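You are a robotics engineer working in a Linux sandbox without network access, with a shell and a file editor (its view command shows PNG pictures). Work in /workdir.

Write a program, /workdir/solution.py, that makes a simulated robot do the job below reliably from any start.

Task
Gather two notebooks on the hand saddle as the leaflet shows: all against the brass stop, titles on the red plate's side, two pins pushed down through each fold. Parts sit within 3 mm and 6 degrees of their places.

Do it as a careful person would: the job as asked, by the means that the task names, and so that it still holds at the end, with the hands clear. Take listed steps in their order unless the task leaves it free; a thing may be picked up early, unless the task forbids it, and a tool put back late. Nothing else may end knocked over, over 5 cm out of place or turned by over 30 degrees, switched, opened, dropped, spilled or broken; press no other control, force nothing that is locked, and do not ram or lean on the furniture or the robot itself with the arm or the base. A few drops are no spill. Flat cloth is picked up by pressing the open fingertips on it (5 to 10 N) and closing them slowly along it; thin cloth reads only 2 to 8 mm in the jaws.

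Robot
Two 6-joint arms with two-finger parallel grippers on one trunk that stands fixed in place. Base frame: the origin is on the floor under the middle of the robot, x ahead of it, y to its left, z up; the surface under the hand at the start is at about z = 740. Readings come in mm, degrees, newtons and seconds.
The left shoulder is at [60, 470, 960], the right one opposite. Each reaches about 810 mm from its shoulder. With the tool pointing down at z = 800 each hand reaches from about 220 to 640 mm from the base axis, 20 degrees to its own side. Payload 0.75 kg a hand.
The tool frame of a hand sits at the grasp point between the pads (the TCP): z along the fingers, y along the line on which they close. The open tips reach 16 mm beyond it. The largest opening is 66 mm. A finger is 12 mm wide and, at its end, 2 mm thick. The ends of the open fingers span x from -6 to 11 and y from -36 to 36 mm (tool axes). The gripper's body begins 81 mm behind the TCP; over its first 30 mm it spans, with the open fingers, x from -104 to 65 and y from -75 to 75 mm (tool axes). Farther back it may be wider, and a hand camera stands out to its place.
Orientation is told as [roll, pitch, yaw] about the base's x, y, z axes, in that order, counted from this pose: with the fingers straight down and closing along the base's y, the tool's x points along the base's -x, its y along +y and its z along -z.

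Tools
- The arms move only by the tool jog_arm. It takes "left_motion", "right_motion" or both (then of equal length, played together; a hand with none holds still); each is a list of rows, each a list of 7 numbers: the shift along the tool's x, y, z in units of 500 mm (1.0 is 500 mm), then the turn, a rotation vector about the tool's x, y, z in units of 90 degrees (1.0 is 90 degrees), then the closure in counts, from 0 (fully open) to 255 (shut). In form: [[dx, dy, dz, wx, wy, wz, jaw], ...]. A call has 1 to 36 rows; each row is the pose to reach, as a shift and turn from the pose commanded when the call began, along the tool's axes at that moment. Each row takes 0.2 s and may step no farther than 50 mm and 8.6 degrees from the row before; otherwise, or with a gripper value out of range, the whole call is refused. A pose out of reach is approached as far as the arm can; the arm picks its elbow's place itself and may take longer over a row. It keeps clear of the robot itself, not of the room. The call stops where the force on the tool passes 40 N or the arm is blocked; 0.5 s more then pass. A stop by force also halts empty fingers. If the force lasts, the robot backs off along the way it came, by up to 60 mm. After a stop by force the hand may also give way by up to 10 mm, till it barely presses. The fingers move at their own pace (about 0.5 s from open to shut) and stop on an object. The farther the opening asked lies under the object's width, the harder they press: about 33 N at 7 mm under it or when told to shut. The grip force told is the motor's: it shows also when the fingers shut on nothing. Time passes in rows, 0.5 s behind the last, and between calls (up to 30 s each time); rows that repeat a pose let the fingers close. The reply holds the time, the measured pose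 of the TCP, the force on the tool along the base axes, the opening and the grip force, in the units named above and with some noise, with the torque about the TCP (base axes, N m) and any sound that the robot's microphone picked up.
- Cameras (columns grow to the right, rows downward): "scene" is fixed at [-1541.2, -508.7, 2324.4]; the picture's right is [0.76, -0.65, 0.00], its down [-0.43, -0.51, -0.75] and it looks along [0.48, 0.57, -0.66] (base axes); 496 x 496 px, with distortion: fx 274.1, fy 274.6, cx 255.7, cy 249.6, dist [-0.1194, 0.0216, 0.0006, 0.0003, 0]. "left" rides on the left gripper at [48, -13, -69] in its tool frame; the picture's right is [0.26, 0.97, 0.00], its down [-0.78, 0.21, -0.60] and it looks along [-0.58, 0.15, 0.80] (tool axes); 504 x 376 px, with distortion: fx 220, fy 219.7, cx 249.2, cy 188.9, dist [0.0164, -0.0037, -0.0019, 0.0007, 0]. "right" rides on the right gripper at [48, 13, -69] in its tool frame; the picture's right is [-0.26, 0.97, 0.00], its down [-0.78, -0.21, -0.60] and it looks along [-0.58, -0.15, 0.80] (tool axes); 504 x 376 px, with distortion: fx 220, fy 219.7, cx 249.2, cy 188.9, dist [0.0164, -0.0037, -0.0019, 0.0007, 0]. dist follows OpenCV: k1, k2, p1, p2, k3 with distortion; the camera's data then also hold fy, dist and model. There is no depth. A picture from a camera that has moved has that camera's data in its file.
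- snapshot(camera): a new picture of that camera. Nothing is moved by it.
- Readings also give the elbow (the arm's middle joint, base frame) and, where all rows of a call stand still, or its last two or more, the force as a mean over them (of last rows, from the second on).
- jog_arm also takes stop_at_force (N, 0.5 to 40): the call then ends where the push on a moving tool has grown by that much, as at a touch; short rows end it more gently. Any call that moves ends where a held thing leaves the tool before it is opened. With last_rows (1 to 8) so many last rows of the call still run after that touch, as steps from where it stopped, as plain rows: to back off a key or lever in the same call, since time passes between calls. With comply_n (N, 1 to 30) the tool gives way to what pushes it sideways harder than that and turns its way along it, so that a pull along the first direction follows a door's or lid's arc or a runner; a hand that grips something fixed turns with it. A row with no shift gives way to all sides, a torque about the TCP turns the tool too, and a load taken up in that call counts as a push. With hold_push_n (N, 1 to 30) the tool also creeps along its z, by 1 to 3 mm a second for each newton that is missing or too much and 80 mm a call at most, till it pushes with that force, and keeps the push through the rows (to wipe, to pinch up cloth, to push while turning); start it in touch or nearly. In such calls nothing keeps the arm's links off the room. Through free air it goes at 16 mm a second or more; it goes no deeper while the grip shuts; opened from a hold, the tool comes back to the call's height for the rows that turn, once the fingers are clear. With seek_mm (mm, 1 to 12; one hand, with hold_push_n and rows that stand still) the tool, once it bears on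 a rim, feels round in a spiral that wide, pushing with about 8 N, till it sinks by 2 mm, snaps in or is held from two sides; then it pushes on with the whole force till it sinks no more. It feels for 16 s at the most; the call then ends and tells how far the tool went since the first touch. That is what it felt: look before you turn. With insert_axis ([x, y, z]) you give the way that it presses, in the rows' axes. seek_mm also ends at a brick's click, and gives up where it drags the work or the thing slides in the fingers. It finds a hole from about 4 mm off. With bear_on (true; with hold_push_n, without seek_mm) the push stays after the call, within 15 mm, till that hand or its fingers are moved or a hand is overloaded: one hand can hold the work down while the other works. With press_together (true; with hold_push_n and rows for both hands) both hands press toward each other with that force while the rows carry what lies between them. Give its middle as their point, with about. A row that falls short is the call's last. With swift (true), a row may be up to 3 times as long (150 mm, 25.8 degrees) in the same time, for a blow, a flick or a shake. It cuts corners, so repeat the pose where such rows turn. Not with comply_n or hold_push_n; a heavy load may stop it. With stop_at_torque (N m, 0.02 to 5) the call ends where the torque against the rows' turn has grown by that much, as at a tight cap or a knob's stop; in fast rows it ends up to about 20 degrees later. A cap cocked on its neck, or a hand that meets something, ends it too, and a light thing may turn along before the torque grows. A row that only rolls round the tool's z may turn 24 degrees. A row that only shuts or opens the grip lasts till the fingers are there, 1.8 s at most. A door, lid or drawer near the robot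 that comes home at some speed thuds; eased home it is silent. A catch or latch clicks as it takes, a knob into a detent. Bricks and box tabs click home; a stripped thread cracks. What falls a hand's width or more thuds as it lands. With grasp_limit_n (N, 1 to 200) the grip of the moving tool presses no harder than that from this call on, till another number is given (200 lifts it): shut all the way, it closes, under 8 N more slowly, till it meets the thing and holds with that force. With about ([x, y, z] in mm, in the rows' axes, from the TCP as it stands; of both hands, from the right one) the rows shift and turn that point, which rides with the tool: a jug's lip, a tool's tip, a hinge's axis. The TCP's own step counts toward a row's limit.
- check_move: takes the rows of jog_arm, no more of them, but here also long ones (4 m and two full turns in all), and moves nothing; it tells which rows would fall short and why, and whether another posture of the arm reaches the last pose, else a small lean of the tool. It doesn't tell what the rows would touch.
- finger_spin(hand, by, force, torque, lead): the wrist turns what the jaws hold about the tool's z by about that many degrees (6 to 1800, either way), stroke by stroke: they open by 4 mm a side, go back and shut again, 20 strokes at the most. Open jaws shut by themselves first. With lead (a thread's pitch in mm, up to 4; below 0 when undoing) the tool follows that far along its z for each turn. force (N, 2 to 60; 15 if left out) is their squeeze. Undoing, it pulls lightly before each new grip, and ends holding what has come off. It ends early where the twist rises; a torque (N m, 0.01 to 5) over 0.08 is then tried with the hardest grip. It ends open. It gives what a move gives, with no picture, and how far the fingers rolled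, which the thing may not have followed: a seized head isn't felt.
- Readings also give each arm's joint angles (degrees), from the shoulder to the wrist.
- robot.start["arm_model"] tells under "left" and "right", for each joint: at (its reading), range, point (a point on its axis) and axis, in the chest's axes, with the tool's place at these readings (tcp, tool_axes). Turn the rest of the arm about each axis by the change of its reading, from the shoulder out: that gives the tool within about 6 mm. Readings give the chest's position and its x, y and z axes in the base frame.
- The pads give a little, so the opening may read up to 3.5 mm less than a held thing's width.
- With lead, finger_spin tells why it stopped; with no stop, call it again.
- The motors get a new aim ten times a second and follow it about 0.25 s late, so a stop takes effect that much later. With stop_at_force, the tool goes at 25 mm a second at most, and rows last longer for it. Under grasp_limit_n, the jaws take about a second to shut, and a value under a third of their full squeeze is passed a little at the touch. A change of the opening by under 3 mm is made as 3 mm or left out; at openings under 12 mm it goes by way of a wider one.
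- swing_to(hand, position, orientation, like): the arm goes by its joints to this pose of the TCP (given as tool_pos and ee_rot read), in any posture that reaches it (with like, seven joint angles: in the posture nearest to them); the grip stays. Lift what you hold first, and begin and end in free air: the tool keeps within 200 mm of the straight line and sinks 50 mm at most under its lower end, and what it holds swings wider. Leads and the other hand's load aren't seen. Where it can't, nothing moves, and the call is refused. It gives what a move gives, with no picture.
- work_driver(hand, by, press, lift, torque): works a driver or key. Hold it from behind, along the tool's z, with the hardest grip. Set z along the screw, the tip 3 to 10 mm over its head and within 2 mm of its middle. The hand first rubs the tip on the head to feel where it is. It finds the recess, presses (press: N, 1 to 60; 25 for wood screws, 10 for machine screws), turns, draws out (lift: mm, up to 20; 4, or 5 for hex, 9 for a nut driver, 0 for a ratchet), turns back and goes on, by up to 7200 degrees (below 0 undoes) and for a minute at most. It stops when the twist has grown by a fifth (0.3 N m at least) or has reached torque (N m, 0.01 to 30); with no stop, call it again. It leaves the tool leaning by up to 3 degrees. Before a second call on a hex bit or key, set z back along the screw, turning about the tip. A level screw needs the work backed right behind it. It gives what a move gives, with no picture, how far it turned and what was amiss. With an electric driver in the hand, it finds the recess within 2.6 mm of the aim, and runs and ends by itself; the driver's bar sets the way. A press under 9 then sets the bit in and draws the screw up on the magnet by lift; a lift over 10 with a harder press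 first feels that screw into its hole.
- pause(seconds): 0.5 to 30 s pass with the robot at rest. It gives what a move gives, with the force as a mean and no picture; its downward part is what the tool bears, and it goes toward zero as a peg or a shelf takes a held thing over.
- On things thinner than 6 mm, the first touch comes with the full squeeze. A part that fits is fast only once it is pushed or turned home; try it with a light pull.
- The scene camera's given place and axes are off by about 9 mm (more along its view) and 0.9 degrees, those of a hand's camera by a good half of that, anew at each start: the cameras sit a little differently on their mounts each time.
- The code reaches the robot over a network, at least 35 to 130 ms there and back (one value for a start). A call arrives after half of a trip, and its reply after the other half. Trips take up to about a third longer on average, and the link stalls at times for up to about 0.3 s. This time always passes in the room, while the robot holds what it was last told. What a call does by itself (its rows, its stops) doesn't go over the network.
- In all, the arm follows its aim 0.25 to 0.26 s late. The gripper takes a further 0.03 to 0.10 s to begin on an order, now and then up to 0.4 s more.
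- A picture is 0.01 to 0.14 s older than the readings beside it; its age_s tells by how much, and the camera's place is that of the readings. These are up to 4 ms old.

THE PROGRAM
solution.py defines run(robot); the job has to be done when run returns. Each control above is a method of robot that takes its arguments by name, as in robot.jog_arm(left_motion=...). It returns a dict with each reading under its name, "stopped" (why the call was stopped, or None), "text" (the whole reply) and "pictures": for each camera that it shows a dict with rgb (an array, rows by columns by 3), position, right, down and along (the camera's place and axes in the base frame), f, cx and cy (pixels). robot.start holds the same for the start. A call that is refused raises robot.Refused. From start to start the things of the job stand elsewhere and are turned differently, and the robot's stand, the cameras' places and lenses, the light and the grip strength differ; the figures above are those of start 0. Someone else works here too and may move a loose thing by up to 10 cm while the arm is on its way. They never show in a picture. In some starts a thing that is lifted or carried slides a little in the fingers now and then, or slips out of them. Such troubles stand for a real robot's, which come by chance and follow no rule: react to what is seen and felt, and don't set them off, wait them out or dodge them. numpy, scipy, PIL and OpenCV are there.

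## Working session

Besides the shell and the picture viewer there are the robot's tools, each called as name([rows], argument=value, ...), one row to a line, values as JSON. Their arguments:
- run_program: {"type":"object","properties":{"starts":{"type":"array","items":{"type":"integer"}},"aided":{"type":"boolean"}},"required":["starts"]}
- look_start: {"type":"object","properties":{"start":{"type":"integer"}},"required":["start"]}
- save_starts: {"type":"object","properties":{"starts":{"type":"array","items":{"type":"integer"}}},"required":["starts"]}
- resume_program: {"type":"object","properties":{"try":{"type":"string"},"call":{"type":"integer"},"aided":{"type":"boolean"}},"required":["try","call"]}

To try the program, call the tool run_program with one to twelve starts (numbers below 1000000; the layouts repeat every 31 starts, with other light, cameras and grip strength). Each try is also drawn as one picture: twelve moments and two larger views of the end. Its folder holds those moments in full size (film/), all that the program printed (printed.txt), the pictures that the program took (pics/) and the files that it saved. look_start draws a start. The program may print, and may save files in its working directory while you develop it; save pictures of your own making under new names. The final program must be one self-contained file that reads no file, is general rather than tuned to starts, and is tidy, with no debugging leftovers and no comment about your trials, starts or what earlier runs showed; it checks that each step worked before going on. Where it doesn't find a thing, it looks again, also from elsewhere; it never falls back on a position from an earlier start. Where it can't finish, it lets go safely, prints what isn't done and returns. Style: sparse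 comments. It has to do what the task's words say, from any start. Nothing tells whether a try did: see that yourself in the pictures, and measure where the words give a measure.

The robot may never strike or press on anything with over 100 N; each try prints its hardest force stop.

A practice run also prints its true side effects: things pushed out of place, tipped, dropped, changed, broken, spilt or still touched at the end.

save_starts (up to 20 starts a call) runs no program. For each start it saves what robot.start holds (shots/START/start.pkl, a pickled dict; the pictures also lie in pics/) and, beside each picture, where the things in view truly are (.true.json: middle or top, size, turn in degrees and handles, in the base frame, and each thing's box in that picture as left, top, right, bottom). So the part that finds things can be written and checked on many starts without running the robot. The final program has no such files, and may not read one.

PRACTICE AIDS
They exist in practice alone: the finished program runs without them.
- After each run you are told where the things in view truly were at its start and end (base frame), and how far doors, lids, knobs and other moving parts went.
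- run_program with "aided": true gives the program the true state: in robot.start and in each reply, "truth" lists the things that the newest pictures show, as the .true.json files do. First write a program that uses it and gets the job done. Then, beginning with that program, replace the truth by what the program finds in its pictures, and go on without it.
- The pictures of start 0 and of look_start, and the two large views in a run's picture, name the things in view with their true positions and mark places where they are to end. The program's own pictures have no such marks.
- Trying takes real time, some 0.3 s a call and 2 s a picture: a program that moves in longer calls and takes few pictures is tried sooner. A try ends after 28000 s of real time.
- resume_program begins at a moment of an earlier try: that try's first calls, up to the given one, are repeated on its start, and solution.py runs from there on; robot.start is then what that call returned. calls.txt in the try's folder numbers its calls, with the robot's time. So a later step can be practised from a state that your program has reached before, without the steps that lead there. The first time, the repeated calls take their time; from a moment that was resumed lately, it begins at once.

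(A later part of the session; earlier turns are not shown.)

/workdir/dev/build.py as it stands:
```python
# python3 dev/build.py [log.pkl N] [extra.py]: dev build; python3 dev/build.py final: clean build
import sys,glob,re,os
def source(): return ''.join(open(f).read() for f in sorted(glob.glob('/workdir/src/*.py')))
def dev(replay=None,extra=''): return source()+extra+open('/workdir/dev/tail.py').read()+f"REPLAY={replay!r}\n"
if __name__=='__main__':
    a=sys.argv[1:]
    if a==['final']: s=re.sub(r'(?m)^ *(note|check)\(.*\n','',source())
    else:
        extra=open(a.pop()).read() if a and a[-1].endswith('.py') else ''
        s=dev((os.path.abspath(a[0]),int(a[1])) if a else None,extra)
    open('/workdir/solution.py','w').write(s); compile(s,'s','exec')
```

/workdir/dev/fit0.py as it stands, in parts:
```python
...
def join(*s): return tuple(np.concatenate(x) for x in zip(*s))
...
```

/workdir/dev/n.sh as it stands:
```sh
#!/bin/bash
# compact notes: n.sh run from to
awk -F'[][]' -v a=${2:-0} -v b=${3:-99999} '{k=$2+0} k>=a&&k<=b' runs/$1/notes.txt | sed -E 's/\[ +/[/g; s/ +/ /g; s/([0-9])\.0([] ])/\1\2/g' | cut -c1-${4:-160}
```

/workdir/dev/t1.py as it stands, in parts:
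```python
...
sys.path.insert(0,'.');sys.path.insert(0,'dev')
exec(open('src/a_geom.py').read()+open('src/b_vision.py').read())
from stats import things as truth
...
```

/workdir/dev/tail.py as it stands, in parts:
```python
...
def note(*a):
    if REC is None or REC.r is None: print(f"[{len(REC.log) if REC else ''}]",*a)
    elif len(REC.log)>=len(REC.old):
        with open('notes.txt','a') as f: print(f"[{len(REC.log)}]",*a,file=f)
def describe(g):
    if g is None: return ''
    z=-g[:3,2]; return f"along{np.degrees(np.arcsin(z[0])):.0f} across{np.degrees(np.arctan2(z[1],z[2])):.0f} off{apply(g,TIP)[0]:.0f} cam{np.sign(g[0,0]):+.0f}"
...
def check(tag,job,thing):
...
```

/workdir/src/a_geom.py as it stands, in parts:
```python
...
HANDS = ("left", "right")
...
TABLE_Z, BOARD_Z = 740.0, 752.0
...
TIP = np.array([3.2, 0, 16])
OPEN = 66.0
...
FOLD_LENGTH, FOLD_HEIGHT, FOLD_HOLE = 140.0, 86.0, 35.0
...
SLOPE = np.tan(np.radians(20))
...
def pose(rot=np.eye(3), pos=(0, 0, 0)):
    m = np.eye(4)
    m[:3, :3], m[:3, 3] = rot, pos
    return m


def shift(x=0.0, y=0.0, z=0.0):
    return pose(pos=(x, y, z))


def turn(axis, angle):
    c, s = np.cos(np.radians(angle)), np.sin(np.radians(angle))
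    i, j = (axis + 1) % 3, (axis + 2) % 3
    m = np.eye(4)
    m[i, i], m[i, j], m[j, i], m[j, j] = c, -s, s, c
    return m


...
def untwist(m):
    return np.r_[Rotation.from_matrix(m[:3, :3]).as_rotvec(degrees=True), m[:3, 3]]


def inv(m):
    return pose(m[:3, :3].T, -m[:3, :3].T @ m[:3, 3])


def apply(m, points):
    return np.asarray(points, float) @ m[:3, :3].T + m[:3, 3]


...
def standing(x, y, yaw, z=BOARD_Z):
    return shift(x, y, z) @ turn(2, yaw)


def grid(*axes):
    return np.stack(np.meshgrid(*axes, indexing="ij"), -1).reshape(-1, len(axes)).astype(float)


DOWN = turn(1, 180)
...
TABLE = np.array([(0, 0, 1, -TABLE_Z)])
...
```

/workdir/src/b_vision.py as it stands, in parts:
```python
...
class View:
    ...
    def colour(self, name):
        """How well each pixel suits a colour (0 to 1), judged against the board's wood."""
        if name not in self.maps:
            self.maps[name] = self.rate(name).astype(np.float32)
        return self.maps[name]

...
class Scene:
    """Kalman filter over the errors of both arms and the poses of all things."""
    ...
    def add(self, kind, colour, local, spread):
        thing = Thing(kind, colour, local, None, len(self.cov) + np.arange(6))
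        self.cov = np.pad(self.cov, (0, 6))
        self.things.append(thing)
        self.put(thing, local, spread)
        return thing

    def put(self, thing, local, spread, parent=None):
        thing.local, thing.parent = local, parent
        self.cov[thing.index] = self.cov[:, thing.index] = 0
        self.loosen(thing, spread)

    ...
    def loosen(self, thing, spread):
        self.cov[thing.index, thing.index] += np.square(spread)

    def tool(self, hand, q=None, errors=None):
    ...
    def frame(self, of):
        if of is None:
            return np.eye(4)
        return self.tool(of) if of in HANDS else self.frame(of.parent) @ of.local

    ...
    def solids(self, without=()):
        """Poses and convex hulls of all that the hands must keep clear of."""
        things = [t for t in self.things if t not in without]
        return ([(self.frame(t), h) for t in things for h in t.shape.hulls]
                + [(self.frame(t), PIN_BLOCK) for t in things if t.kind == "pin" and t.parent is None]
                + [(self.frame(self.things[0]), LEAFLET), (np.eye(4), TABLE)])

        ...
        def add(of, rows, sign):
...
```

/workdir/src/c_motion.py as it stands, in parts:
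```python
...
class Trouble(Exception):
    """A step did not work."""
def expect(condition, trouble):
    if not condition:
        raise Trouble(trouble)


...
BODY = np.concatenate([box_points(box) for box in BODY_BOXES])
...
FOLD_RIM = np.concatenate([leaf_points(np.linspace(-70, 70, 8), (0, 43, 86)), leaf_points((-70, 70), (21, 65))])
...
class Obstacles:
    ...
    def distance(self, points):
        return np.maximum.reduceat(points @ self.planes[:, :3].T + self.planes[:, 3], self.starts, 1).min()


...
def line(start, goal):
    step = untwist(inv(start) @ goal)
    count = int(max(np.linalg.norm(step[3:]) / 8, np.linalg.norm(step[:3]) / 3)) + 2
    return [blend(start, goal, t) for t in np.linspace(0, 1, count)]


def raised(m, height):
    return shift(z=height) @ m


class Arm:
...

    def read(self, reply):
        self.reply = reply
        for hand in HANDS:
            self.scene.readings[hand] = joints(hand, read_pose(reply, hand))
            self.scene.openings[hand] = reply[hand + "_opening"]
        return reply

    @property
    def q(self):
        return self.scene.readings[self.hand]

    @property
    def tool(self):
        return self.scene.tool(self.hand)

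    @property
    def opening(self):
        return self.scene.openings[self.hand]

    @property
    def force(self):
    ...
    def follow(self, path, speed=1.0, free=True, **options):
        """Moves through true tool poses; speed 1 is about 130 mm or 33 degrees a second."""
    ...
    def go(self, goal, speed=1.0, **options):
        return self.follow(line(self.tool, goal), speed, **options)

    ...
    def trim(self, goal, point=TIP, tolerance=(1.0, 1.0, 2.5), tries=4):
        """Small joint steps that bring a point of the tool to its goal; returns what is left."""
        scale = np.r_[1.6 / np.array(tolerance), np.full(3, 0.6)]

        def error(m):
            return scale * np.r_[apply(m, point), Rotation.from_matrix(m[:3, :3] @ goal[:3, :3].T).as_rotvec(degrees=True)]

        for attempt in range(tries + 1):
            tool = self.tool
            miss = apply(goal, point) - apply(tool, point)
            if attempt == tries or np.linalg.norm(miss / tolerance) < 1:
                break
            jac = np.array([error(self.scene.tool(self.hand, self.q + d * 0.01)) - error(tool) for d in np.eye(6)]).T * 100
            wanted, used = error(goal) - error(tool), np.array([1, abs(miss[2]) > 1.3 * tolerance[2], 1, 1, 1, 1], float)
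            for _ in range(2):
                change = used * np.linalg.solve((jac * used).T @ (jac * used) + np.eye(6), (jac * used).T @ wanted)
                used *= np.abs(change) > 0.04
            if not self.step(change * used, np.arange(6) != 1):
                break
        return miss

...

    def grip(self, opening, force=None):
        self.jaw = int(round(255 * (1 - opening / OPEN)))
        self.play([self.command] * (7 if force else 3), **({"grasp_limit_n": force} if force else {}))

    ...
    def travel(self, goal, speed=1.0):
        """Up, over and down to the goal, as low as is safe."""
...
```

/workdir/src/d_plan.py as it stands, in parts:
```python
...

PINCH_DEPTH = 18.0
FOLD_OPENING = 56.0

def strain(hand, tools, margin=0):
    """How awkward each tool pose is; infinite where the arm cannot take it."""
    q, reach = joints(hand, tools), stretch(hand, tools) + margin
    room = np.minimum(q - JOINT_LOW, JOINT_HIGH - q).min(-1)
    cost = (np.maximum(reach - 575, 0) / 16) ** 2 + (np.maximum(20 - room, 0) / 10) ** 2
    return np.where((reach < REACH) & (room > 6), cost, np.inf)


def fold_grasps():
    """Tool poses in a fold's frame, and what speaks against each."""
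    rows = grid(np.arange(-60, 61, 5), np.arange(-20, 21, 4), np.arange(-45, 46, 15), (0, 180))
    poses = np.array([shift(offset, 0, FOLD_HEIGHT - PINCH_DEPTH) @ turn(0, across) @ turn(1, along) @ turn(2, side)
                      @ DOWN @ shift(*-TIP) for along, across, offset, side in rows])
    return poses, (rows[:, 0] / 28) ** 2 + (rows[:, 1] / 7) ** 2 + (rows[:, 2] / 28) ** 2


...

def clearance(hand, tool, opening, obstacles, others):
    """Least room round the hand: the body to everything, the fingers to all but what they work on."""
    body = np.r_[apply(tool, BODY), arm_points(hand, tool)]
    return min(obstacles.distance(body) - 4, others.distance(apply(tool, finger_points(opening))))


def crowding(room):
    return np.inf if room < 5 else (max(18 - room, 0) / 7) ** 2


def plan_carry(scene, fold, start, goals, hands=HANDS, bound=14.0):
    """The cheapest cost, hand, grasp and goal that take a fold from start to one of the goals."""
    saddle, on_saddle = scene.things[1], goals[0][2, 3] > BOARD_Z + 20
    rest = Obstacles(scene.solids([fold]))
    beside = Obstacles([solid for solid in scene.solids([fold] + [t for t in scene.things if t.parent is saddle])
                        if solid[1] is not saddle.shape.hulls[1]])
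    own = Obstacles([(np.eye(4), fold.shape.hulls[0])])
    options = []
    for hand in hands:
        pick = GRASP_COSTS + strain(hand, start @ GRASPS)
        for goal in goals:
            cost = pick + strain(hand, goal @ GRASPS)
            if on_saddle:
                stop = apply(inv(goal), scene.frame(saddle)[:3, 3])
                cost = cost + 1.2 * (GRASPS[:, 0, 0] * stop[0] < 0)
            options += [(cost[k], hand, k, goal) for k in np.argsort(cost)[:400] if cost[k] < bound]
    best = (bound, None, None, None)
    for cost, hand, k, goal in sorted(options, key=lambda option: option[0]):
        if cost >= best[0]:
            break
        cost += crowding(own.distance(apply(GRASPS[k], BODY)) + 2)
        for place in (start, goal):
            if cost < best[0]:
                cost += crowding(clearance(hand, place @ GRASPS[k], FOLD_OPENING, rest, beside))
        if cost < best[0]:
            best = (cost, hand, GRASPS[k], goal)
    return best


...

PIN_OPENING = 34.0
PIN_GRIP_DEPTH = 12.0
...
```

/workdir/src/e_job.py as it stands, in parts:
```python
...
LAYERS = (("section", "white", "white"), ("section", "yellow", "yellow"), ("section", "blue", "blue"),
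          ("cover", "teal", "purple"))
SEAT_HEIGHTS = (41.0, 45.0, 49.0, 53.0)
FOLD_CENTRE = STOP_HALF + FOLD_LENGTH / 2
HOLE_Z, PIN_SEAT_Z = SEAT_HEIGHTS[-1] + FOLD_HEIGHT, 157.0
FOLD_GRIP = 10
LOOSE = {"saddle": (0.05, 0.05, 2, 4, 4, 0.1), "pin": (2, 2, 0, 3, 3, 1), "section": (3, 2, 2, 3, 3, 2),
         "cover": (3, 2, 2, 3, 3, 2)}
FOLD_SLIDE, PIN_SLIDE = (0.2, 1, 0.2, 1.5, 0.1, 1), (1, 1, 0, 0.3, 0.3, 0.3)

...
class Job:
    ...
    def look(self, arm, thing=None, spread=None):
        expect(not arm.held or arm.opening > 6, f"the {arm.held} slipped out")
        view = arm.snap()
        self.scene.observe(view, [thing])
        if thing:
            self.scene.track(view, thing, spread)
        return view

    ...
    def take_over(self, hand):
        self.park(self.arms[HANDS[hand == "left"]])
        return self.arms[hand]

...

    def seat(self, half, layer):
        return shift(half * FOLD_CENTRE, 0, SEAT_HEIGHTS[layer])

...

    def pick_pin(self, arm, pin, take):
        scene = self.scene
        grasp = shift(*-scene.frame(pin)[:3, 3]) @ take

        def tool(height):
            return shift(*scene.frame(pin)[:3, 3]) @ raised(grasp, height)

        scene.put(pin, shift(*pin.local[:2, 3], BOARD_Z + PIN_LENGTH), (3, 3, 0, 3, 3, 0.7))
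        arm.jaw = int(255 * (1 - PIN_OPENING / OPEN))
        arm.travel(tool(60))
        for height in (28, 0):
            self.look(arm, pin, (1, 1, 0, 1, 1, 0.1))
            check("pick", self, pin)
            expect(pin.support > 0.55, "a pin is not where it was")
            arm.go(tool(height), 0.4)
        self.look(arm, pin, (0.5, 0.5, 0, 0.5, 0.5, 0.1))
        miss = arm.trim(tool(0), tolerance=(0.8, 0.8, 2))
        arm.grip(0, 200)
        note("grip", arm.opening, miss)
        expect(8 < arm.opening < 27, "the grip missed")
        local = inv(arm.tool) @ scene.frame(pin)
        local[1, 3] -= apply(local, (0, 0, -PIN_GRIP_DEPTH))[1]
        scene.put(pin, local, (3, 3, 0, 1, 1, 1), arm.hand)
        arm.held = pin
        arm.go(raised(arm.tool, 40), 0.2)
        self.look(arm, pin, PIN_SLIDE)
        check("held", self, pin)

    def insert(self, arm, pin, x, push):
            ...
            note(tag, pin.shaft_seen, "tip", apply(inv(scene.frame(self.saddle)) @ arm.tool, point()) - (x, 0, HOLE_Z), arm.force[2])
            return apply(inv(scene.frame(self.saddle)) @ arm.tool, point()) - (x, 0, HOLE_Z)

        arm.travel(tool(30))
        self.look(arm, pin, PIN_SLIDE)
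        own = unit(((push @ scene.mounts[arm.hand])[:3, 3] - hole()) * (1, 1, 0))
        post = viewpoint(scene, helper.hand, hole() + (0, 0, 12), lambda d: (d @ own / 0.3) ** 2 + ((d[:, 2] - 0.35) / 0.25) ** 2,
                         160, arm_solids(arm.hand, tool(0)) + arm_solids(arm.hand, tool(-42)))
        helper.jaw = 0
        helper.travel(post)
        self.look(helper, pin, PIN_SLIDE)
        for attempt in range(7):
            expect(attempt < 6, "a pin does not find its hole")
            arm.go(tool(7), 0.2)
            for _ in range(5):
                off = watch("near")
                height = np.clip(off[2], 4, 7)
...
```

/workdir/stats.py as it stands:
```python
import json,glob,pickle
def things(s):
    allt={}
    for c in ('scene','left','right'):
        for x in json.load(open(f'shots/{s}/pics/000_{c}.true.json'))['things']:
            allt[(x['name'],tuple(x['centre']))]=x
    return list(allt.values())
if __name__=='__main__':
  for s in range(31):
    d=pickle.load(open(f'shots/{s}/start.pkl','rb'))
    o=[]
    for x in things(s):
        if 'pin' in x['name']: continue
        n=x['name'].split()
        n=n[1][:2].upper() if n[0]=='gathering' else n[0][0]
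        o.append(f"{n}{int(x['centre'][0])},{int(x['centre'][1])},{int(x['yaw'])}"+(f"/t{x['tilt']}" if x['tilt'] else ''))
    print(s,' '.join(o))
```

```bash
cd /workdir && cp -r src src_v3 && python3 - <<'EOF'
import re
p='src/d_plan.py'; s=open(p).read()
a=s.index('PINCH_DEPTH = 18.0'); b=s.index('def strain')
s=s[:a]+'''PINCH_DEPTH, FOLD_OPENING = 3.0, 40.0
Plan = namedtuple("Plan", "cost hand grasp goal")


'''+s[b:]
a=s.index('def fold_grasps'); b=s.index('def clearance')
s=s[:a]+'''def ridge_grasps(depth, acrosses, offsets, scales):
    """Tool poses in a fold's frame, by their leans along and across the ridge, and what speaks against each."""
    rows = grid(np.arange(-60, 61, 5), acrosses, offsets, (1, -1))
    poses = [shift(offset, 0, FOLD_HEIGHT - depth) @ turn(0, across) @ turn(1, along) @ turn(2, 90 - 90 * side) @ DOWN
             @ shift(*-TIP + (4.9 * side * np.clip(along / 15, -1, 1), 0, 0)) for along, across, offset, side in rows]
    return np.array(poses), ((rows[:, :3] / scales) ** 2).sum(1)


PINCHES = ridge_grasps(PINCH_DEPTH, np.arange(-12, 13, 4), (-12, -6, 0, 6, 12), (32, 3.5, 8))
DRAGS = ridge_grasps(13, np.arange(-32, 33, 4), np.arange(-54, 55, 18), (32, 10, 40))


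'''+s[b:]
a=s.index('def plan_carry'); b=s.index('PIN_OPENING = 34.0')
s=s[:a]+'''def plan_carry(scene, fold, start, goals, grasps=PINCHES, bound=30.0):
    """The cheapest way to take a fold from start to one of the goals, which are pairs of cost and pose."""
    poses, costs = grasps
    saddle = scene.things[1]
    rest = Obstacles(scene.solids([fold]))
    beside = Obstacles([solid for solid in scene.solids([fold] + [t for t in scene.things if t.parent is saddle])
                        if solid[1] is not saddle.shape.hulls[1]])
    own = Obstacles([(np.eye(4), fold.shape.hulls[0])])
    options = []
    for hand in HANDS:
        pick = costs + strain(hand, start @ poses)
        usable = np.flatnonzero(pick < bound)
        for extra, goal in goals if len(usable) else ():
            cost = pick[usable] + extra + strain(hand, goal @ poses[usable])
            if goal[2, 3] > BOARD_Z + 20:
                stop = apply(inv(goal), scene.frame(saddle)[:3, 3])
                cost += 1.2 * (poses[usable, 0, 0] * stop[0] < 0)
            options += [Plan(c, hand, poses[k], goal) for c, k in zip(cost, usable) if c < bound]
    best = Plan(np.inf, None, None, None)
    for plan in sorted(options, key=lambda option: option.cost)[:2500]:
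        cost = plan.cost
        if cost >= best.cost:
            break
        cost += crowding(own.distance(apply(plan.grasp, BODY)) + 2)
        for place in (start, plan.goal):
            if cost < best.cost:
                cost += crowding(clearance(plan.hand, place @ plan.grasp, FOLD_OPENING, rest, beside))
        if cost < best.cost:
            best = plan._replace(cost=cost)
    return best


def plan_relay(scene, fold, goals):
    """As plan_carry, but to a free place on the board from which the fold can reach a goal."""
    start, board = scene.frame(fold), scene.frame(scene.things[0])
    rest = Obstacles([solid for solid in scene.solids([fold, scene.things[0]]) if solid[1] is not TABLE])
    poses, costs = PINCHES
    picks = {hand: costs + strain(hand, start @ poses) for hand in HANDS}
    ends = {hand: costs + np.min([extra + strain(hand, goal @ poses) for extra, goal in goals], 0) for hand in HANDS}

    def guess(table, place):
        likely = {hand: np.argsort(table[hand])[:120] for hand in HANDS}
        return min((table[hand][k] + strain(hand, place @ poses[k])).min() for hand, k in likely.items())

    places = []
    for x, y, yaw in grid(np.arange(-340, 341, 40), np.arange(-115, 116, 38), np.arange(0, 180, 30)):
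        place = board @ standing(x, y, yaw, 0)
        rim = apply(place, FOLD_RIM)
        if (np.abs(apply(inv(board), rim)[:, :2]) > (412, 152)).any():
            continue
        room = rest.distance(rim)
        for place in (place, place @ turn(2, 180)) if room > 20 else ():
            places.append((guess(picks, place) + guess(ends, place) + max(50 - room, 0) / 20, place))
    best = Plan(np.inf, None, None, None)
    for cost, place in sorted(places, key=lambda item: item[0])[:10]:
        if cost < best.cost:
            first = plan_carry(scene, fold, start, [(0, place)])
            cost = first.cost + plan_carry(scene, fold, place, goals).cost
            best = first._replace(cost=cost) if cost < best.cost else best
    return best


'''+s[b:]
open(p,'w').write(s)

p='src/b_vision.py'; s=open(p).read()
s=s.replace('''        self.cov[thing.index, thing.index] += np.square(spread)
''','''        """Adds doubt about a thing's turn and shift; a held thing turns about the fingertips."""
        lever = np.eye(6)
        if thing.parent in HANDS:
            lever[3:, :3] = np.radians(np.cross(apply(inv(thing.local), TIP), np.eye(3))).T
        self.cov[np.ix_(thing.index, thing.index)] += (lever * np.square(spread)) @ lever.T
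''')
open(p,'w').write(s)

p='src/c_motion.py'; s=open(p).read()
s=s.replace("abs(miss[2]) > 1.3 * tolerance[2]","abs(miss[2]) > 3.3")
open(p,'w').write(s)

p='src/e_job.py'; s=open(p).read()
s=s.replace("FOLD_GRIP = 10\n","FOLD_GRIP, SPINE = 10, 3.7\n")
s=s.replace("FOLD_SLIDE, PIN_SLIDE = (0.2, 1, 0.2, 1.5, 0.1, 1)","FOLD_SLIDE, PIN_SLIDE = (1.2, 1.2, 0.3, 1, 0.1, 0.4)")
s=s.replace('''expect(not arm.held or arm.opening > 6, f"the {arm.held} slipped out")''','''expect(arm.holds or not arm.held, f"the {arm.held} slipped out")''')
a=s.index('    def seat(self'); b=s.index('    def pick_pin')
s=s[:a]+'''    def seat(self, fold, half, layer):
        """The fold's place in the saddle's frame; a section may face either way."""
        seat = shift(half * FOLD_CENTRE, 0, SEAT_HEIGHTS[layer])
        turned = fold.kind == "section" and (inv(self.scene.frame(self.saddle)) @ self.scene.frame(fold))[0, 0] < 0
        return seat @ turn(2, 180 * turned)

    def goals(self, fold, half, layer):
        """Poses to let go at, with their costs: also farther out on the saddle, and rolled about the ridge."""
        ridge = self.scene.frame(self.saddle) @ shift(half * FOLD_CENTRE, 0, SEAT_HEIGHTS[layer] + FOLD_HEIGHT)
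        return [(extra + (roll / 8) ** 2, ridge @ shift(half * gap) @ turn(0, roll) @ turn(2, flip) @ shift(z=-FOLD_HEIGHT))
                for gap, extra in ((3, 0), (24, 1.5), (42, 2.5)) for roll in range(-24, 25, 6)
                for flip in ((0,) if fold.kind == "cover" else (0, 180))]

    def approach(self, arm, fold, grasp):
        """Brings the open fingers down on both sides of the ridge."""
        scene = self.scene
        arm.open_to(FOLD_OPENING)
        arm.travel(raised(scene.frame(fold) @ grasp, 65))
        for height in (24, 0):
            self.look(arm, fold, (1, 1, 1, 2, 2, 1))
            check("pick", self, fold)
            expect(fold.support > 0.55, f"the {fold} is not where it was")
            arm.go(raised(scene.frame(fold) @ grasp, height), 0.4)
        arm.trim(scene.frame(fold) @ grasp, tolerance=(1.5, 1.5, 1.2), tries=3)

    def pinch(self, arm, goal):
        """Closes on the very spine, as the slanted leaves would squeeze out; the opening tells the depth."""
        for attempt in range(8):
            arm.grip(0, FOLD_GRIP)
            note("pinch", arm.opening, round(arm.tool[2, 3] - goal[2, 3], 1))
            if SPINE - (0.55 if attempt < 4 else 1.3) < arm.opening < SPINE + 0.55:
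                return
            rise = (arm.opening - SPINE) / (2 * SLOPE) if arm.holds else -3
            goal = raised(goal, (apply(arm.tool, TIP) - apply(goal, TIP))[2] + rise)
            arm.grip(16)
            arm.trim(goal, tolerance=(1.5, 1.5, 0.4))
        raise Trouble("the fingers do not find the spine")

    def pick_fold(self, arm, fold, grasp):
        scene = self.scene
        self.approach(arm, fold, grasp)
        self.pinch(arm, scene.frame(fold) @ grasp)
        self.take(arm, fold, (apply(grasp, TIP)[0], 0, FOLD_HEIGHT - PINCH_DEPTH), (3, 2, 2, 1.5, 0.5, 1.5))
        low, high = raised(arm.tool, 20), raised(arm.tool, 50)
        # A hold that stands a quick bob just over the board also stands the way to the saddle.
        expect(arm.go(raised(arm.tool, 8), 0.08) and arm.go(low, 0.3)
               and arm.follow(line(low, high) + line(high, low)[1:] + line(low, high)[1:], 1.4), f"the {fold} slipped out")
        self.look(arm, fold, FOLD_SLIDE)
        check("held", self, fold)

    def take(self, arm, thing, point, spread):
        """Notes that the fingers have centred this point of the thing between them."""
        local = inv(arm.tool) @ self.scene.frame(thing)
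        local[1, 3] -= apply(local, point)[1]
        thing.origin = self.scene.frame(thing)
        self.scene.put(thing, local, spread, arm.hand)
        arm.held = thing

    def hang(self, arm, fold, half, layer, plan):
        scene, saddle = self.scene, self.scene.frame(self.saddle)
        planned = inv(saddle) @ plan.goal
        wide = abs(planned[0, 3]) - FOLD_CENTRE
        slant = (inv(saddle) @ plan.goal @ plan.grasp)[:3, :3]

        def tool(gap, height):
            rot = slant @ fold.local[:3, :3]
            rot = Rotation.from_rotvec(np.cross(rot[:, 0], planned[:3, 0])).as_matrix() @ rot
            ridge = pose(rot, (half * (FOLD_CENTRE + gap), 0, SEAT_HEIGHTS[layer] + FOLD_HEIGHT))
            return scene.frame(self.saddle) @ ridge @ shift(z=height - FOLD_HEIGHT) @ inv(fold.local)

        arm.travel(tool(max(wide, 22), 108), 0.7)
        self.look(arm, fold, FOLD_SLIDE)
        check("over", self, fold)
        expect(self.saddle.support > 0.45, "the saddle is not where it was")
        arm.go(tool(max(wide, 16), 62), 0.35)
        self.look(arm, fold, FOLD_SLIDE)
        check("near", self, fold)
        arm.go(tool(max(wide, 9), 22), 0.2, free=False)
        for gap, height in ((max(wide, 7), 6), (-2.5, 4)) if wide < 10 else ((wide, 4),):
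            if arm.holds:
                self.look(arm, fold, FOLD_SLIDE)
                check("low", self, fold)
                arm.go(tool(gap, height), 0.12, free=False)
        if arm.holds:
            arm.go(raised(arm.tool, -3), 0.12, free=False)
        gap = np.clip(abs((inv(scene.frame(self.saddle)) @ scene.frame(fold))[0, 3]) - FOLD_CENTRE, 0.5, 60)
        self.leave(arm, fold, half, shift(half * gap) @ self.seat(fold, half, layer))

    def leave(self, arm, fold, half, place):
        """Lets go of a fold on the saddle and looks where it has come to rest."""
        scene = self.scene
        arm.grip(FOLD_OPENING)
        arm.held = None
        scene.put(fold, place, np.zeros(6), self.saddle)
        scene.loosen(self.saddle, (0, 0, 0.2, 1.2, 0.5, 0))
        for lower in self.stacks[half]:
            lower.tracked = False
        above = raised(arm.tool, 50)
        inward = pose(pos=-half * 35 * scene.frame(self.saddle)[:3, 0]) @ above
        arm.follow(line(arm.tool, above) + line(above, inward)[1:], 0.6)
        self.look(arm, fold, (0.5, 0.5, 0.3, 2.5, 0.3, 1.2))
        check("left", self, fold)
        expect(fold.support > 0.55, f"the {fold} did not settle on the saddle")

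    def slide(self, fold, half, layer):
        """Draws a fold that hangs on the saddle up to the stop."""
        scene, seat = self.scene, self.seat(fold, half, layer)
        plan = plan_carry(scene, fold, scene.frame(fold), [(0, scene.frame(self.saddle) @ seat)], DRAGS)
        note("slide plan", fold, plan.hand, round(plan.cost, 1), describe(plan.grasp))
        expect(plan.hand, f"the {fold} cannot be reached")
        arm = self.take_over(plan.hand)
        self.approach(arm, fold, plan.grasp)
        arm.grip(0, 6)
        saddle = scene.frame(self.saddle)
        gap = abs((inv(saddle) @ scene.frame(fold))[0, 3]) - FOLD_CENTRE
        arm.go(pose(pos=saddle[:3, :3] @ (-half * (gap + 3.5), 0, 1.5)) @ arm.tool, 0.12, free=False)
        self.leave(arm, fold, half, shift(half * 0.5) @ seat)

    def set_down(self, arm, fold, place):
        arm.travel(raised(place @ inv(fold.local), 30), 0.7)
        self.look(arm, fold, FOLD_SLIDE)
        arm.go(raised(place @ inv(fold.local), -1), 0.2, free=False)
        arm.grip(FOLD_OPENING)
        arm.held = None
        self.scene.put(fold, place, np.zeros(6))
        arm.go(raised(arm.tool, 60), 0.6)
        self.look(arm, fold, (1, 1, 3, 4, 4, 1))
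        check("set", self, fold)

    def carry(self, fold, half, layer):
        """Takes a fold to the saddle or, where no hand can, to a better place on the board."""
        scene, goals = self.scene, self.goals(fold, half, layer)
        direct = plan_carry(scene, fold, scene.frame(fold), goals)
        relay = plan_relay(scene, fold, goals) if direct.cost > 5 else direct
        plan = direct if direct.cost <= relay.cost + 3 else relay
        note("plan", fold, half, plan.hand, round(direct.cost, 1), round(relay.cost, 1), describe(plan.grasp), plan.hand and untwist(inv(scene.frame(self.saddle)) @ plan.goal))
        expect(plan.hand, f"the {fold} cannot be reached")
        arm = self.take_over(plan.hand)
        self.pick_fold(arm, fold, plan.grasp)
        if plan is direct:
            self.hang(arm, fold, half, layer, plan)
        else:
            self.set_down(arm, fold, plan.goal)

    def gather(self, fold, half, layer):
        scene = self.scene
        for _ in range(10):
            off = untwist(inv(scene.frame(self.saddle) @ self.seat(fold, half, layer)) @ scene.frame(fold))
            gap = half * (inv(scene.frame(self.saddle)) @ scene.frame(fold))[0, 3] - FOLD_CENTRE
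            astride = np.abs(off[:3]).max() < 4 and np.abs(off[4:]).max() < 3.5 and -3 < gap < 70
            if astride and gap < 1.5:
                return self.stacks[half].append(fold)
            try:
                (self.slide if astride else self.carry)(fold, half, layer)
            except Trouble as trouble:
                note("TROUBLE", trouble)
                self.recover(fold)
        raise Trouble(f"the {fold} does not stay on the saddle")

    def recover(self, thing):
        scene = self.scene
        for arm in self.arms.values():
            if arm.held and not arm.holds:
                scene.put(arm.held, arm.held.origin, np.zeros(6))
                arm.held = None
                arm.grip(FOLD_OPENING)
                arm.go(raised(arm.tool, 25), 0.6)
                self.look(arm, thing, (1, 1, 3, 4, 4, 1))
                check("dropped", self, thing)
                if thing.support > 0.7:
                    return
        raise RuntimeError("no recovery")

'''+s[b:]
s=s.replace("arm.jaw = int(255 * (1 - PIN_OPENING / OPEN))","arm.open_to(PIN_OPENING)")
s=s.replace('''        local = inv(arm.tool) @ scene.frame(pin)
        local[1, 3] -= apply(local, (0, 0, -PIN_GRIP_DEPTH))[1]
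        scene.put(pin, local, (3, 3, 0, 1, 1, 1), arm.hand)
        arm.held = pin
''','''        self.take(arm, pin, (0, 0, -PIN_GRIP_DEPTH), (3, 3, 0, 1, 1, 1))
''').replace("helper.jaw = 0","helper.open_to(OPEN)")
open(p,'w').write(s)

p='src/c_motion.py'; s=open(p).read()
s=s.replace('''    @property
    def force(self):''','''    @property
    def holds(self):
        return self.jaw == 255 and self.opening > 1.6

    @property
    def force(self):''')
s=s.replace('''    def grip(self, opening, force=None):
        self.jaw = int(round(255 * (1 - opening / OPEN)))
''','''    def open_to(self, opening):
        """Sets the opening for the next move."""
        self.jaw = int(round(255 * (1 - opening / OPEN)))

    def grip(self, opening, force=None):
        self.open_to(opening)
''')
open(p,'w').write(s)
EOF
cat > dev/t2.py <<'EOF'
# planner on true layouts
import sys,time; sys.path[:0]=['.','dev']
import build; exec(build.dev())
from stats import things as truth
for s in map(int,sys.argv[1:]) if sys.argv[1:] else range(31):
    t0=time.time(); sc=Scene(); th=truth(s); o=[]
    for kind in ('board','saddle','section','cover','pin'):
        for x in th:
            if x['name'].endswith(kind): sc.add(kind,x['name'].split()[0],standing(*x['centre'][:2],x['yaw'],812 if kind=='pin' else 752),np.ones(6))
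    job=Job.__new__(Job); job.scene=sc; job.saddle=sc.things[1]; S=sc.frame(job.saddle)
    D=lambda g:','.join(__import__('re').findall(r'-?\d+',describe(g))[:3])
    for layer,(kind,*colours) in enumerate(LAYERS):
        lh=1 if S[1,0]>0 else -1
        for half in (lh,-lh)[::1 if layer%2 else -1]:
            fold=max([t for t in sc.things if t.colour==colours[half>0] and t.parent is None],key=lambda t:sc.frame(t)[1,3]*half*lh)
            goals=job.goals(fold,half,layer); txt=fold.colour[0]
            for _ in range(4):
                direct=plan_carry(sc,fold,sc.frame(fold),goals); relay=plan_relay(sc,fold,goals) if direct.cost>5 else direct
                p=direct if direct.cost<=relay.cost+3 else relay
                if not p.hand: txt+='FAIL'; break
                txt+=f"{p.hand[0].upper()}{p.cost:.0f}"
                if p is direct:
                    m=inv(S)@p.goal; gap=abs(m[0,3])-74; roll=np.degrees(np.arcsin(m[1,2]))
                    if p.cost>4.5: txt+=f"({D(p.grasp)};r{abs(roll):.0f})"
                    if gap>10:
                        seat=S@shift(half*74,0,SEAT_HEIGHTS[layer]); q=plan_carry(sc,fold,S@shift(half*gap)@inv(S)@seat,[(0,seat)],DRAGS); txt+=f"s{q.cost:.0f}"
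                    break
                fold.local=p.goal; txt+='>'
            sc.put(fold,shift(half*74,0,SEAT_HEIGHTS[layer]),np.ones(6),job.saddle); o.append(txt)
    print(s,' '.join(o),f"{time.time()-t0:.0f}s",flush=True)
EOF
(OMP_NUM_THREADS=1 timeout 560 python3 dev/t2.py $(seq 0 2 30) > /tmp/e.txt &  OMP_NUM_THREADS=1 timeout 560 python3 dev/t2.py $(seq 1 2 29) > /tmp/o.txt; wait); sort -n /tmp/e.txt /tmp/o.txt
```

```text
0 wR0 wL0 yL0 yR0 bR0 bL0 tL0 pR0 1s
1 wR3 wL0 yL2 yR3 bR3 bL0 pR1>L1 tR4 1s
2 wR2 wL0 yL0 yR2 bR2 bL0 tL0 pR2 1s
3 wR2 wL1 yL1 yR0 bR0 bL1 tL1 pR0 1s
4 wR0 wL1 yL1 yR0 bR0 bL1 tL1 pR0 1s
5 wR10>L9(-45,-4,-9;r0) wL0 yL1 yL7(45,-0,9;r6) bR7>L7(-45,-0,-9;r6) bL0 pR1>L1 tL6(45,-0,3;r6) 18s
6 wR2 wL5(-25,-4,4;r12) yL5(-25,-4,4;r12) yR2 bR2 bL5(-30,-4,4;r12) tL5(-30,-4,4;r12) pR2 1s
7 wR0 wL0 yL1 yR0 bR0 bL0 tL0 pR0 1s
8 wR2 wL1 yL2 yR2 bR2 bL1 tL1 pR2>R2 1s
9 wR3 wL0 yL0 yR3 bR3 bL0 tL0 pR3 1s
10 wR2 wL1 yL1 yR1 bR1 bL1 tL1 pR1 1s
11 wR1 wL3 yL3 yR1 bR1 bL3 pR4>L4 tL2>R1 2s
12 wR1 wL0 yL0 yR1 bR1 bL0 tL0 pR1 1s
13 wR1 wL0 yL0 yR1 bR1 bL0 pR1>L1 tL3 1s
14 wFAIL wL4 yL11(-5,-8,2;r12) yL13(-30,-4,4;r24) bR13>L13(-30,-4,4;r24) bL5(-25,-4,4;r12) tL5(-25,-4,4;r12) pR13>L13(-30,-4,4;r24) 6s
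15 wR2 wL3 yL3 yR1 bR1 bL3 tL3 pR1 1s
16 wR1 wL0 yL0 yR0 bR0 bL0 tL0 pR0 1s
17 wR8(45,-0,-3;r12)s6 wL1 yL1 yR8(45,-0,-3;r12)s6 bR8(45,-0,-3;r12)s6 bL1 tL1 pR8(45,-0,-3;r12)s6 3s
18 wR13(-15,4,5;r24) wL0 yL1 yL11(-50,-0,-9;r0) bR13(-15,4,5;r24) bL0 pR1>L1 tL11(50,-0,9;r0) 14s
19 wR1 wL0 yL0 yL1 bR1 bL0 pR1>L1 tL1 2s
20 wR0 wL0 yL0 yR0 bR0 bL0 tL0 pR0 1s
21 wR0 wL1 yL1 yR0 bR0 bL1 tL1 pR0 1s
22 wR2 wL0 yL0 yR1 bR1 bL0 tL0 pR1 1s
23 wR6(45,-4,-3;r6) wL0 yL0 yR6(35,-4,-4;r12) bR5(45,-0,-3;r12) bL0 tL0 pR5(45,-0,-3;r12) 5s
24 wR1 wL3 yL3 yR1 bR1 bL3 pR3>L3 tL2>R1 2s
25 wR1 wL0 yL0 yR1 bR1 bL0 tL0 pR1 1s
26 wR1 wL3 yL3 yR0 bR0 bL3 pR5>L5(45,-0,3;r6) tL2>R0 4s
27 wR1 wL0 yL0 yR1 bR1 bL0 tL0 pR1 1s
28 wR0 wL0 yL0 yR0 bR0 bL0 tL0 pR0 1s
29 wR1 wL0 yL1 yR1 bR1 bL0 tL0 pR1 1s
30 wR0 wL0 yL0 yR1 bR1 bL0 tL0 pR1 1s
```

```bash
cd /workdir && python3 dev/build.py
```

```text
(no output)
```

run_program(starts=[1,2,4,5], aided=true)

```text
start 1: the program ran to its end; ended at 864 s after 583 calls; force stops 0; side effects: none; picture: runs/028_start1/film.png
truly, at the start (base frame, mm): gathering saddle middle [541.0, 4.0, 824.0], turned 105.0 degrees; white folded section middle [312.0, 288.0, 795.0], turned -80.0 degrees; white folded section middle [603.0, -272.0, 788.0], turned 71.0 degrees; yellow folded section middle [286.0, -140.0, 788.0], turned -92.0 degrees; yellow folded section middle [613.0, 280.0, 788.0], turned 70.0 degrees; blue folded section middle [441.0, 286.0, 795.0], turned -90.0 degrees; blue folded section middle [323.0, -347.0, 795.0], turned -54.0 degrees; teal folded cover middle [344.0, 112.0, 795.0], turned 9.0 degrees; purple folded cover middle [441.0, -312.0, 795.0], turned 88.0 degrees; red register pin middle [314.0, 21.0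, 782.0], turned -90.0 degrees; red register pin middle [314.0, -29.0, 782.0], turned -90.0 degrees; red register pin middle [369.0, 21.0, 782.0], turned -90.0 degrees; red register pin middle [369.0, -29.0, 782.0], turned -90.0 degrees; gathering board middle [440.0, -4.0, 757.0], turned -90.0 degrees
truly, at the end (base frame, mm): gathering saddle middle [541.0, 4.0, 824.0], turned 105.0 degrees; white folded section middle [560.0, -68.0, 836.0], turned 105.0 degrees; yellow folded section middle [561.0, -68.0, 840.0], turned 105.0 degrees; blue folded section middle [522.0, 76.0, 844.0], turned -75.0 degrees; blue folded section middle [560.0, -68.0, 844.0], turned -75.0 degrees; teal folded cover middle [561.0, -68.0, 848.0], turned 105.0 degrees; purple folded cover middle [522.0, 76.0, 848.0], turned 105.0 degrees; red register pin middle [552.0, -34.0, 879.0], turned -123.0 degrees; red register pin middle [531.0, 43.0, 879.0], turned -67.0 degrees; red register pin middle [570.0, -101.0, 879.0], turned -116.0 degrees; address label middle [519.0, 655.0, 816.0], turned -90.0 degrees; brown mailer right inner wall middle [404.0, 694.0, 741.0], turned to -0.0 degrees (shut 90.0, open 0.0)
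truly, parts that move: brown mailer right inner wall turns from 90 (shut) to 0 (open) degrees: -0 at the start, -0 to -0 on the way, -0 at the end
GOOD 6 bad

start 2: the program ran to its end; ended at 74 s after 49 calls; force stops 0; side effects: none; picture: runs/028_start2/film.png
truly, at the start (base frame, mm): gathering saddle middle [522.0, 53.0, 824.0], turned -85.0 degrees; white folded section middle [330.0, 357.0, 795.0], turned -85.0 degrees; white folded section middle [591.0, -233.0, 795.0], turned -85.0 degrees; yellow folded section middle [370.0, -111.0, 795.0], turned -85.0 degrees; yellow folded section middle [526.0, 378.0, 795.0], turned 88.0 degrees; blue folded section middle [437.0, 336.0, 795.0], turned -85.0 degrees; blue folded section middle [409.0, -350.0, 795.0], turned 95.0 degrees; teal folded cover middle [351.0, 164.0, 795.0], turned -179.0 degrees; purple folded cover middle [496.0, -216.0, 795.0], turned -99.0 degrees; red register pin middle [334.0, 60.0, 782.0], turned -85.0 degrees; red register pin middle [338.0, 11.0, 782.0], turned -85.0 degrees; red register pin middle [389.0, 65.0, 782.0], turned -85.0 degrees; red register pin middle [393.0, 15.0, 782.0], turned -85.0 degrees; gathering board middle [462.0, 47.0, 757.0], turned -85.0 degrees
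truly, at the end (base frame, mm): gathering saddle middle [522.0, 53.0, 824.0], turned -85.0 degrees; white folded section middle [325.0, 327.0, 795.0], turned -85.0 degrees; white folded section middle [528.0, -21.0, 836.0], turned -85.0 degrees; yellow folded section middle [370.0, -111.0, 795.0], turned -85.0 degrees; yellow folded section middle [526.0, 378.0, 795.0], turned 88.0 degrees; blue folded section middle [437.0, 336.0, 795.0], turned -85.0 degrees; blue folded section middle [409.0, -350.0, 795.0], turned 95.0 degrees; teal folded cover middle [351.0, 164.0, 795.0], turned -179.0 degrees; purple folded cover middle [496.0, -216.0, 795.0], turned -99.0 degrees; red register pin middle [334.0, 60.0, 782.0], turned -85.0 degrees; red register pin middle [338.0, 11.0, 782.0], turned -85.0 degrees; red register pin middle [389.0, 65.0, 782.0], turned -85.0 degrees; red register pin middle [393.0, 15.0, 782.0], turned -85.0 degrees; gathering board middle [462.0, 47.0, 757.0], turned -85.0 degrees; address label middle [519.0, 705.0, 816.0], turned -90.0 degrees; brown mailer right inner wall middle [404.0, 744.0, 741.0], turned to -0.0 degrees (shut 90.0, open 0.0)
truly, parts that move: brown mailer right inner wall turns from 90 (shut) to 0 (open) degrees: -0 at the start, -0 to -0 on the way, -0 at the end
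EXC 48 RuntimeError('no recovery')
GOOD 1 bad white[-290 -172   43]a0 yellow[ 150 -166   43]a0 yellow[-323   32   43]a7 blue[-289  -60   43]a0

start 4: the program ran to its end; ended at 238 s after 157 calls; force stops 0; side effects: section white is still touched; section white does not stay where it was left; picture: runs/028_start4/film.png
truly, at the start (base frame, mm): gathering saddle middle [497.0, -80.0, 824.0], turned -85.0 degrees; white folded section middle [342.0, 315.0, 795.0], turned -90.0 degrees; white folded section middle [615.0, -347.0, 794.0], turned 178.0 degrees; yellow folded section middle [325.0, -162.0, 795.0], turned -135.0 degrees; yellow folded section middle [595.0, 343.0, 795.0], turned 49.0 degrees; blue folded section middle [448.0, 335.0, 795.0], turned 113.0 degrees; blue folded section middle [340.0, -325.0, 795.0], turned -90.0 degrees; teal folded cover middle [370.0, 141.0, 795.0], turned -90.0 degrees; purple folded cover middle [461.0, -340.0, 795.0], turned -74.0 degrees; red register pin middle [320.0, 19.0, 782.0], turned -90.0 degrees; red register pin middle [320.0, -31.0, 782.0], turned -90.0 degrees; red register pin middle [375.0, 19.0, 782.0], turned -90.0 degrees; red register pin middle [375.0, -31.0, 782.0], turned -90.0 degrees; gathering board middle [446.0, -5.0, 757.0], turned -90.0 degrees
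truly, at the end (base frame, mm): gathering saddle middle [497.0, -80.0, 824.0], turned -85.0 degrees; white folded section middle [342.0, 315.0, 795.0], turned -90.0 degrees; white folded section middle [507.0, -177.0, 942.0], turned 95.0 degrees; yellow folded section middle [325.0, -162.0, 795.0], turned -135.0 degrees; yellow folded section middle [595.0, 343.0, 795.0], turned 49.0 degrees; blue folded section middle [448.0, 335.0, 795.0], turned 113.0 degrees; blue folded section middle [340.0, -325.0, 795.0], turned -90.0 degrees; teal folded cover middle [370.0, 141.0, 795.0], turned -90.0 degrees; purple folded cover middle [461.0, -340.0, 795.0], turned -74.0 degrees; red register pin middle [320.0, 19.0, 782.0], turned -90.0 degrees; red register pin middle [320.0, -31.0, 782.0], turned -90.0 degrees; red register pin middle [375.0, 19.0, 782.0], turned -90.0 degrees; red register pin middle [375.0, -31.0, 782.0], turned -90.0 degrees; gathering board middle [446.0, -5.0, 757.0], turned -90.0 degrees; gathering leaflet middle [816.0, 43.0, 873.0], turned -94.0 degrees
EXC 156 RuntimeError('no recovery')
GOOD 0 bad white[-407 -120   43]a5 white[ 98   2 190]a1 yellow[  67 -178   43]a50 yellow[-413  134   43]a46

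start 5: the program ran to its end; ended at 36 s after 22 calls; force stops 0; side effects: none; picture: runs/028_start5/film.png
truly, at the start (base frame, mm): gathering saddle middle [578.0, 67.0, 824.0], turned 118.0 degrees; white folded section middle [374.0, 365.0, 795.0], turned -88.0 degrees; white folded section middle [623.0, -238.0, 795.0], turned -92.0 degrees; yellow folded section middle [383.0, -79.0, 795.0], turned 85.0 degrees; yellow folded section middle [646.0, 410.0, 788.0], turned -82.0 degrees; blue folded section middle [504.0, 438.0, 795.0], turned 101.0 degrees; blue folded section middle [361.0, -316.0, 795.0], turned -70.0 degrees; teal folded cover middle [333.0, 169.0, 788.0], turned -97.0 degrees; purple folded cover middle [513.0, -349.0, 795.0], turned -60.0 degrees; red register pin middle [361.0, 68.0, 782.0], turned -88.0 degrees; red register pin middle [363.0, 18.0, 782.0], turned -88.0 degrees; red register pin middle [416.0, 70.0, 782.0], turned -88.0 degrees; red register pin middle [418.0, 20.0, 782.0], turned -88.0 degrees; gathering board middle [488.0, 48.0, 757.0], turned -88.0 degrees
truly, at the end (base frame, mm): gathering saddle middle [578.0, 67.0, 824.0], turned 118.0 degrees; white folded section middle [374.0, 365.0, 795.0], turned -88.0 degrees; white folded section middle [623.0, -238.0, 795.0], turned -92.0 degrees; yellow folded section middle [383.0, -79.0, 795.0], turned 85.0 degrees; yellow folded section middle [646.0, 410.0, 788.0], turned -82.0 degrees; blue folded section middle [504.0, 438.0, 795.0], turned 101.0 degrees; blue folded section middle [361.0, -316.0, 795.0], turned -70.0 degrees; teal folded cover middle [333.0, 169.0, 788.0], turned -97.0 degrees; purple folded cover middle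 [513.0, -349.0, 795.0], turned -60.0 degrees; red register pin middle [361.0, 68.0, 782.0], turned -88.0 degrees; red register pin middle [363.0, 18.0, 782.0], turned -88.0 degrees; red register pin middle [416.0, 70.0, 782.0], turned -88.0 degrees; red register pin middle [418.0, 20.0, 782.0], turned -88.0 degrees; gathering board middle [488.0, 48.0, 757.0], turned -88.0 degrees; gathering leaflet middle [871.0, -9.0, 873.0], turned -93.0 degrees
EXC 21 RuntimeError('no recovery')
GOOD 0 bad white[359  40  43]a26 white[-290  103   43]a30 yellow[-37 241  43]a33 yellow[ 271 -221   36]a20
```

```bash
cd /workdir && dev/n.sh 028_start2 0 99 150 | grep -v "File\|^ " | head -30; echo; dev/n.sh 028_start5 0 99 150 | head -6; echo; dev/n.sh 028_start4 0 999 100 | grep "pinch\|TROU\|STOP\|over\|held" | sed 's/stopped in //' | cut -c1-70
```

```text
[19] facing [-5.4, -2.5, -3.5] [1.6, 1.6, 1.4, 1.5, 1.5, 1.7, 1.5, 1.6, 1.4, 1.5, 1.5, 1.5, 1.4]
[19] plan white section 1 right 1.7 1.7 along-30 across-0 off4 cam+1 [0 -9.4 179.8 77 9 41.5]
[21] pick white sup0.92/49 S0.51/70 est[290.5 45.2 43.5] rpy[0.2 0.1 -0] true[290.9 43.8 43] y0 t0
[23] pick white sup0.94/64 S0.55/55 est[290.7 45.1 43] rpy[0.2 0.2 -0.1] true[290.9 43.8 43] y0 t0
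[26] pinch 3.6 0.5
[30] held white sup0.98/48 S0.59/46 est[290.1 44.3 94.7] rpy[0.3 0.3 0.4] true[289.8 42.9 94] y0 t0 F[1.3 0.5 -4.1] o3.3
[32] over white sup1.00/49 S0.62/47 est[94 -7.9 192.5] rpy[-5.9 -0.2 -0.1] true[94.6 -9.3 192] y0 t6 F[14.9 9.1 2.8] o3.3
[34] near white sup1.00/49 S0.88/75 est[89 0.2 146.5] rpy[-5.7 -0.3 0.1] true[90.3 -0.9 147] y0 t6 F[1.3 0.8 2] o3.3
[36] low white sup1.00/49 S0.94/118 est[82.3 1.3 106] rpy[-5.4 -0 -0.1] true[83.4 0.7 106] y0 t5 F[-0.3 -0.8 1.4] o3.3
[38] low white sup0.98/48 S0.95/115 est[80 1.9 91.4] rpy[-0.7 -0.6 -0.5] true[80.4 1 91] y0 t1 F[-1.6 -0.7 1.6] o3.0
[43] left white sup1.00/60 S0.88/226 est[74.1 0.1 84.1] rpy[0.1 -0.1 0] true[74.2 -0.5 84] y0 t0
[43] plan white section -1 left 0.1 0.1 along-5 across-0 off2 cam+1 [0 0 0 -77 -0 41]
[46] pick white sup0.96/57 S0.65/60 est[-320.6 -165.2 43.6] rpy[0.3 -0 -0.1] true[-319.6 -164.8 43] y0 t0
[48] pick white sup0.48/62 S0.67/42 est[-320.5 -172.1 42.9] rpy[0.7 -0 -0.1] true[-290.1 -172.4 43] y0 t0
[48] TROUBLE the white section is not where it was
[48] Traceback (most recent call last):
<run_path>.Trouble: the white section is not where it was

During handling of the above exception, another exception occurred:

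Traceback (most recent call last):
RuntimeError: no recovery

[49] cpu 8

[19] facing [2.8, -1.5, -1.6] [1.3, 1.5, 1.1, 1.6, 1.1, 1.5, 1.1, 1.4, 0.8, 1.1, 1.1, 1.1, 1]
[19] plan white section -1 right 16.6 9.1 along-0 across-0 off0 cam-1 [0 0 2 -97.8 149.7 -0]
[21] pick white sup0.11/27 S0.28/115 est[-265.8 149.6 38] rpy[-20.5 1.4 -30.9] true[-290.4 103.5 43] y-30 t0
[21] TROUBLE the white section is not where it was
[21] Traceback (most recent call last):
 File "solution.py", line 1493, in gather

[25] pinch 5.3 -2.3
[31] pinch 0 4.5
[37] pinch 3.7 -0.9
[40] STOPPED row 3 (right hand): the held thing left the tool; the com
[40] TROUBLE the white section slipped out
[51] pinch 2.9 0.9
[57] pinch 2.6 1.4
[63] pinch 3.8 -0.0
[66] STOPPED row 5 (right hand): the held thing left the tool; the com
[66] TROUBLE the white section slipped out
[76] pinch 2.4 1.4
[81] pinch 3.6 0.5
[83] STOPPED row 1 (right hand): the held thing left the tool; the com
[83] TROUBLE the white section slipped out
[95] pinch 2.9 1.2
[97] pinch 0 2.8
[100] pinch 2.9 0.7
[105] pinch 3.6 0.4
[106] STOPPED row 6 (right hand): the held thing left the tool; the co
[106] TROUBLE the white section slipped out
[118] pinch 2.9 0.8
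[122] pinch 2.9 1.3
[125] pinch 3.6 0.1
[126] STOPPED row 6 (right hand): the held thing left the tool; the co
[126] TROUBLE the white section slipped out
[138] pinch 3.7 0.4
[140] STOPPED row 2 (right hand): the held thing left the tool; the co
[140] TROUBLE the white section slipped out
[150] pinch 3.6 1.1
[154] held white sup1.00/44 S0.00/0 est[277.4 100.1 90] rpy[-0.7 8.4 8
[156] over white sup1.00/44 S0.00/0 est[96.8 2.5 191] rpy[-0.1 1.1 0] 
[156] TROUBLE the saddle is not where it was
 self.recover(fold)
 File "solution.py", line 1511, in recover
 raise RuntimeError("no recovery")
RuntimeError: no recovery
```

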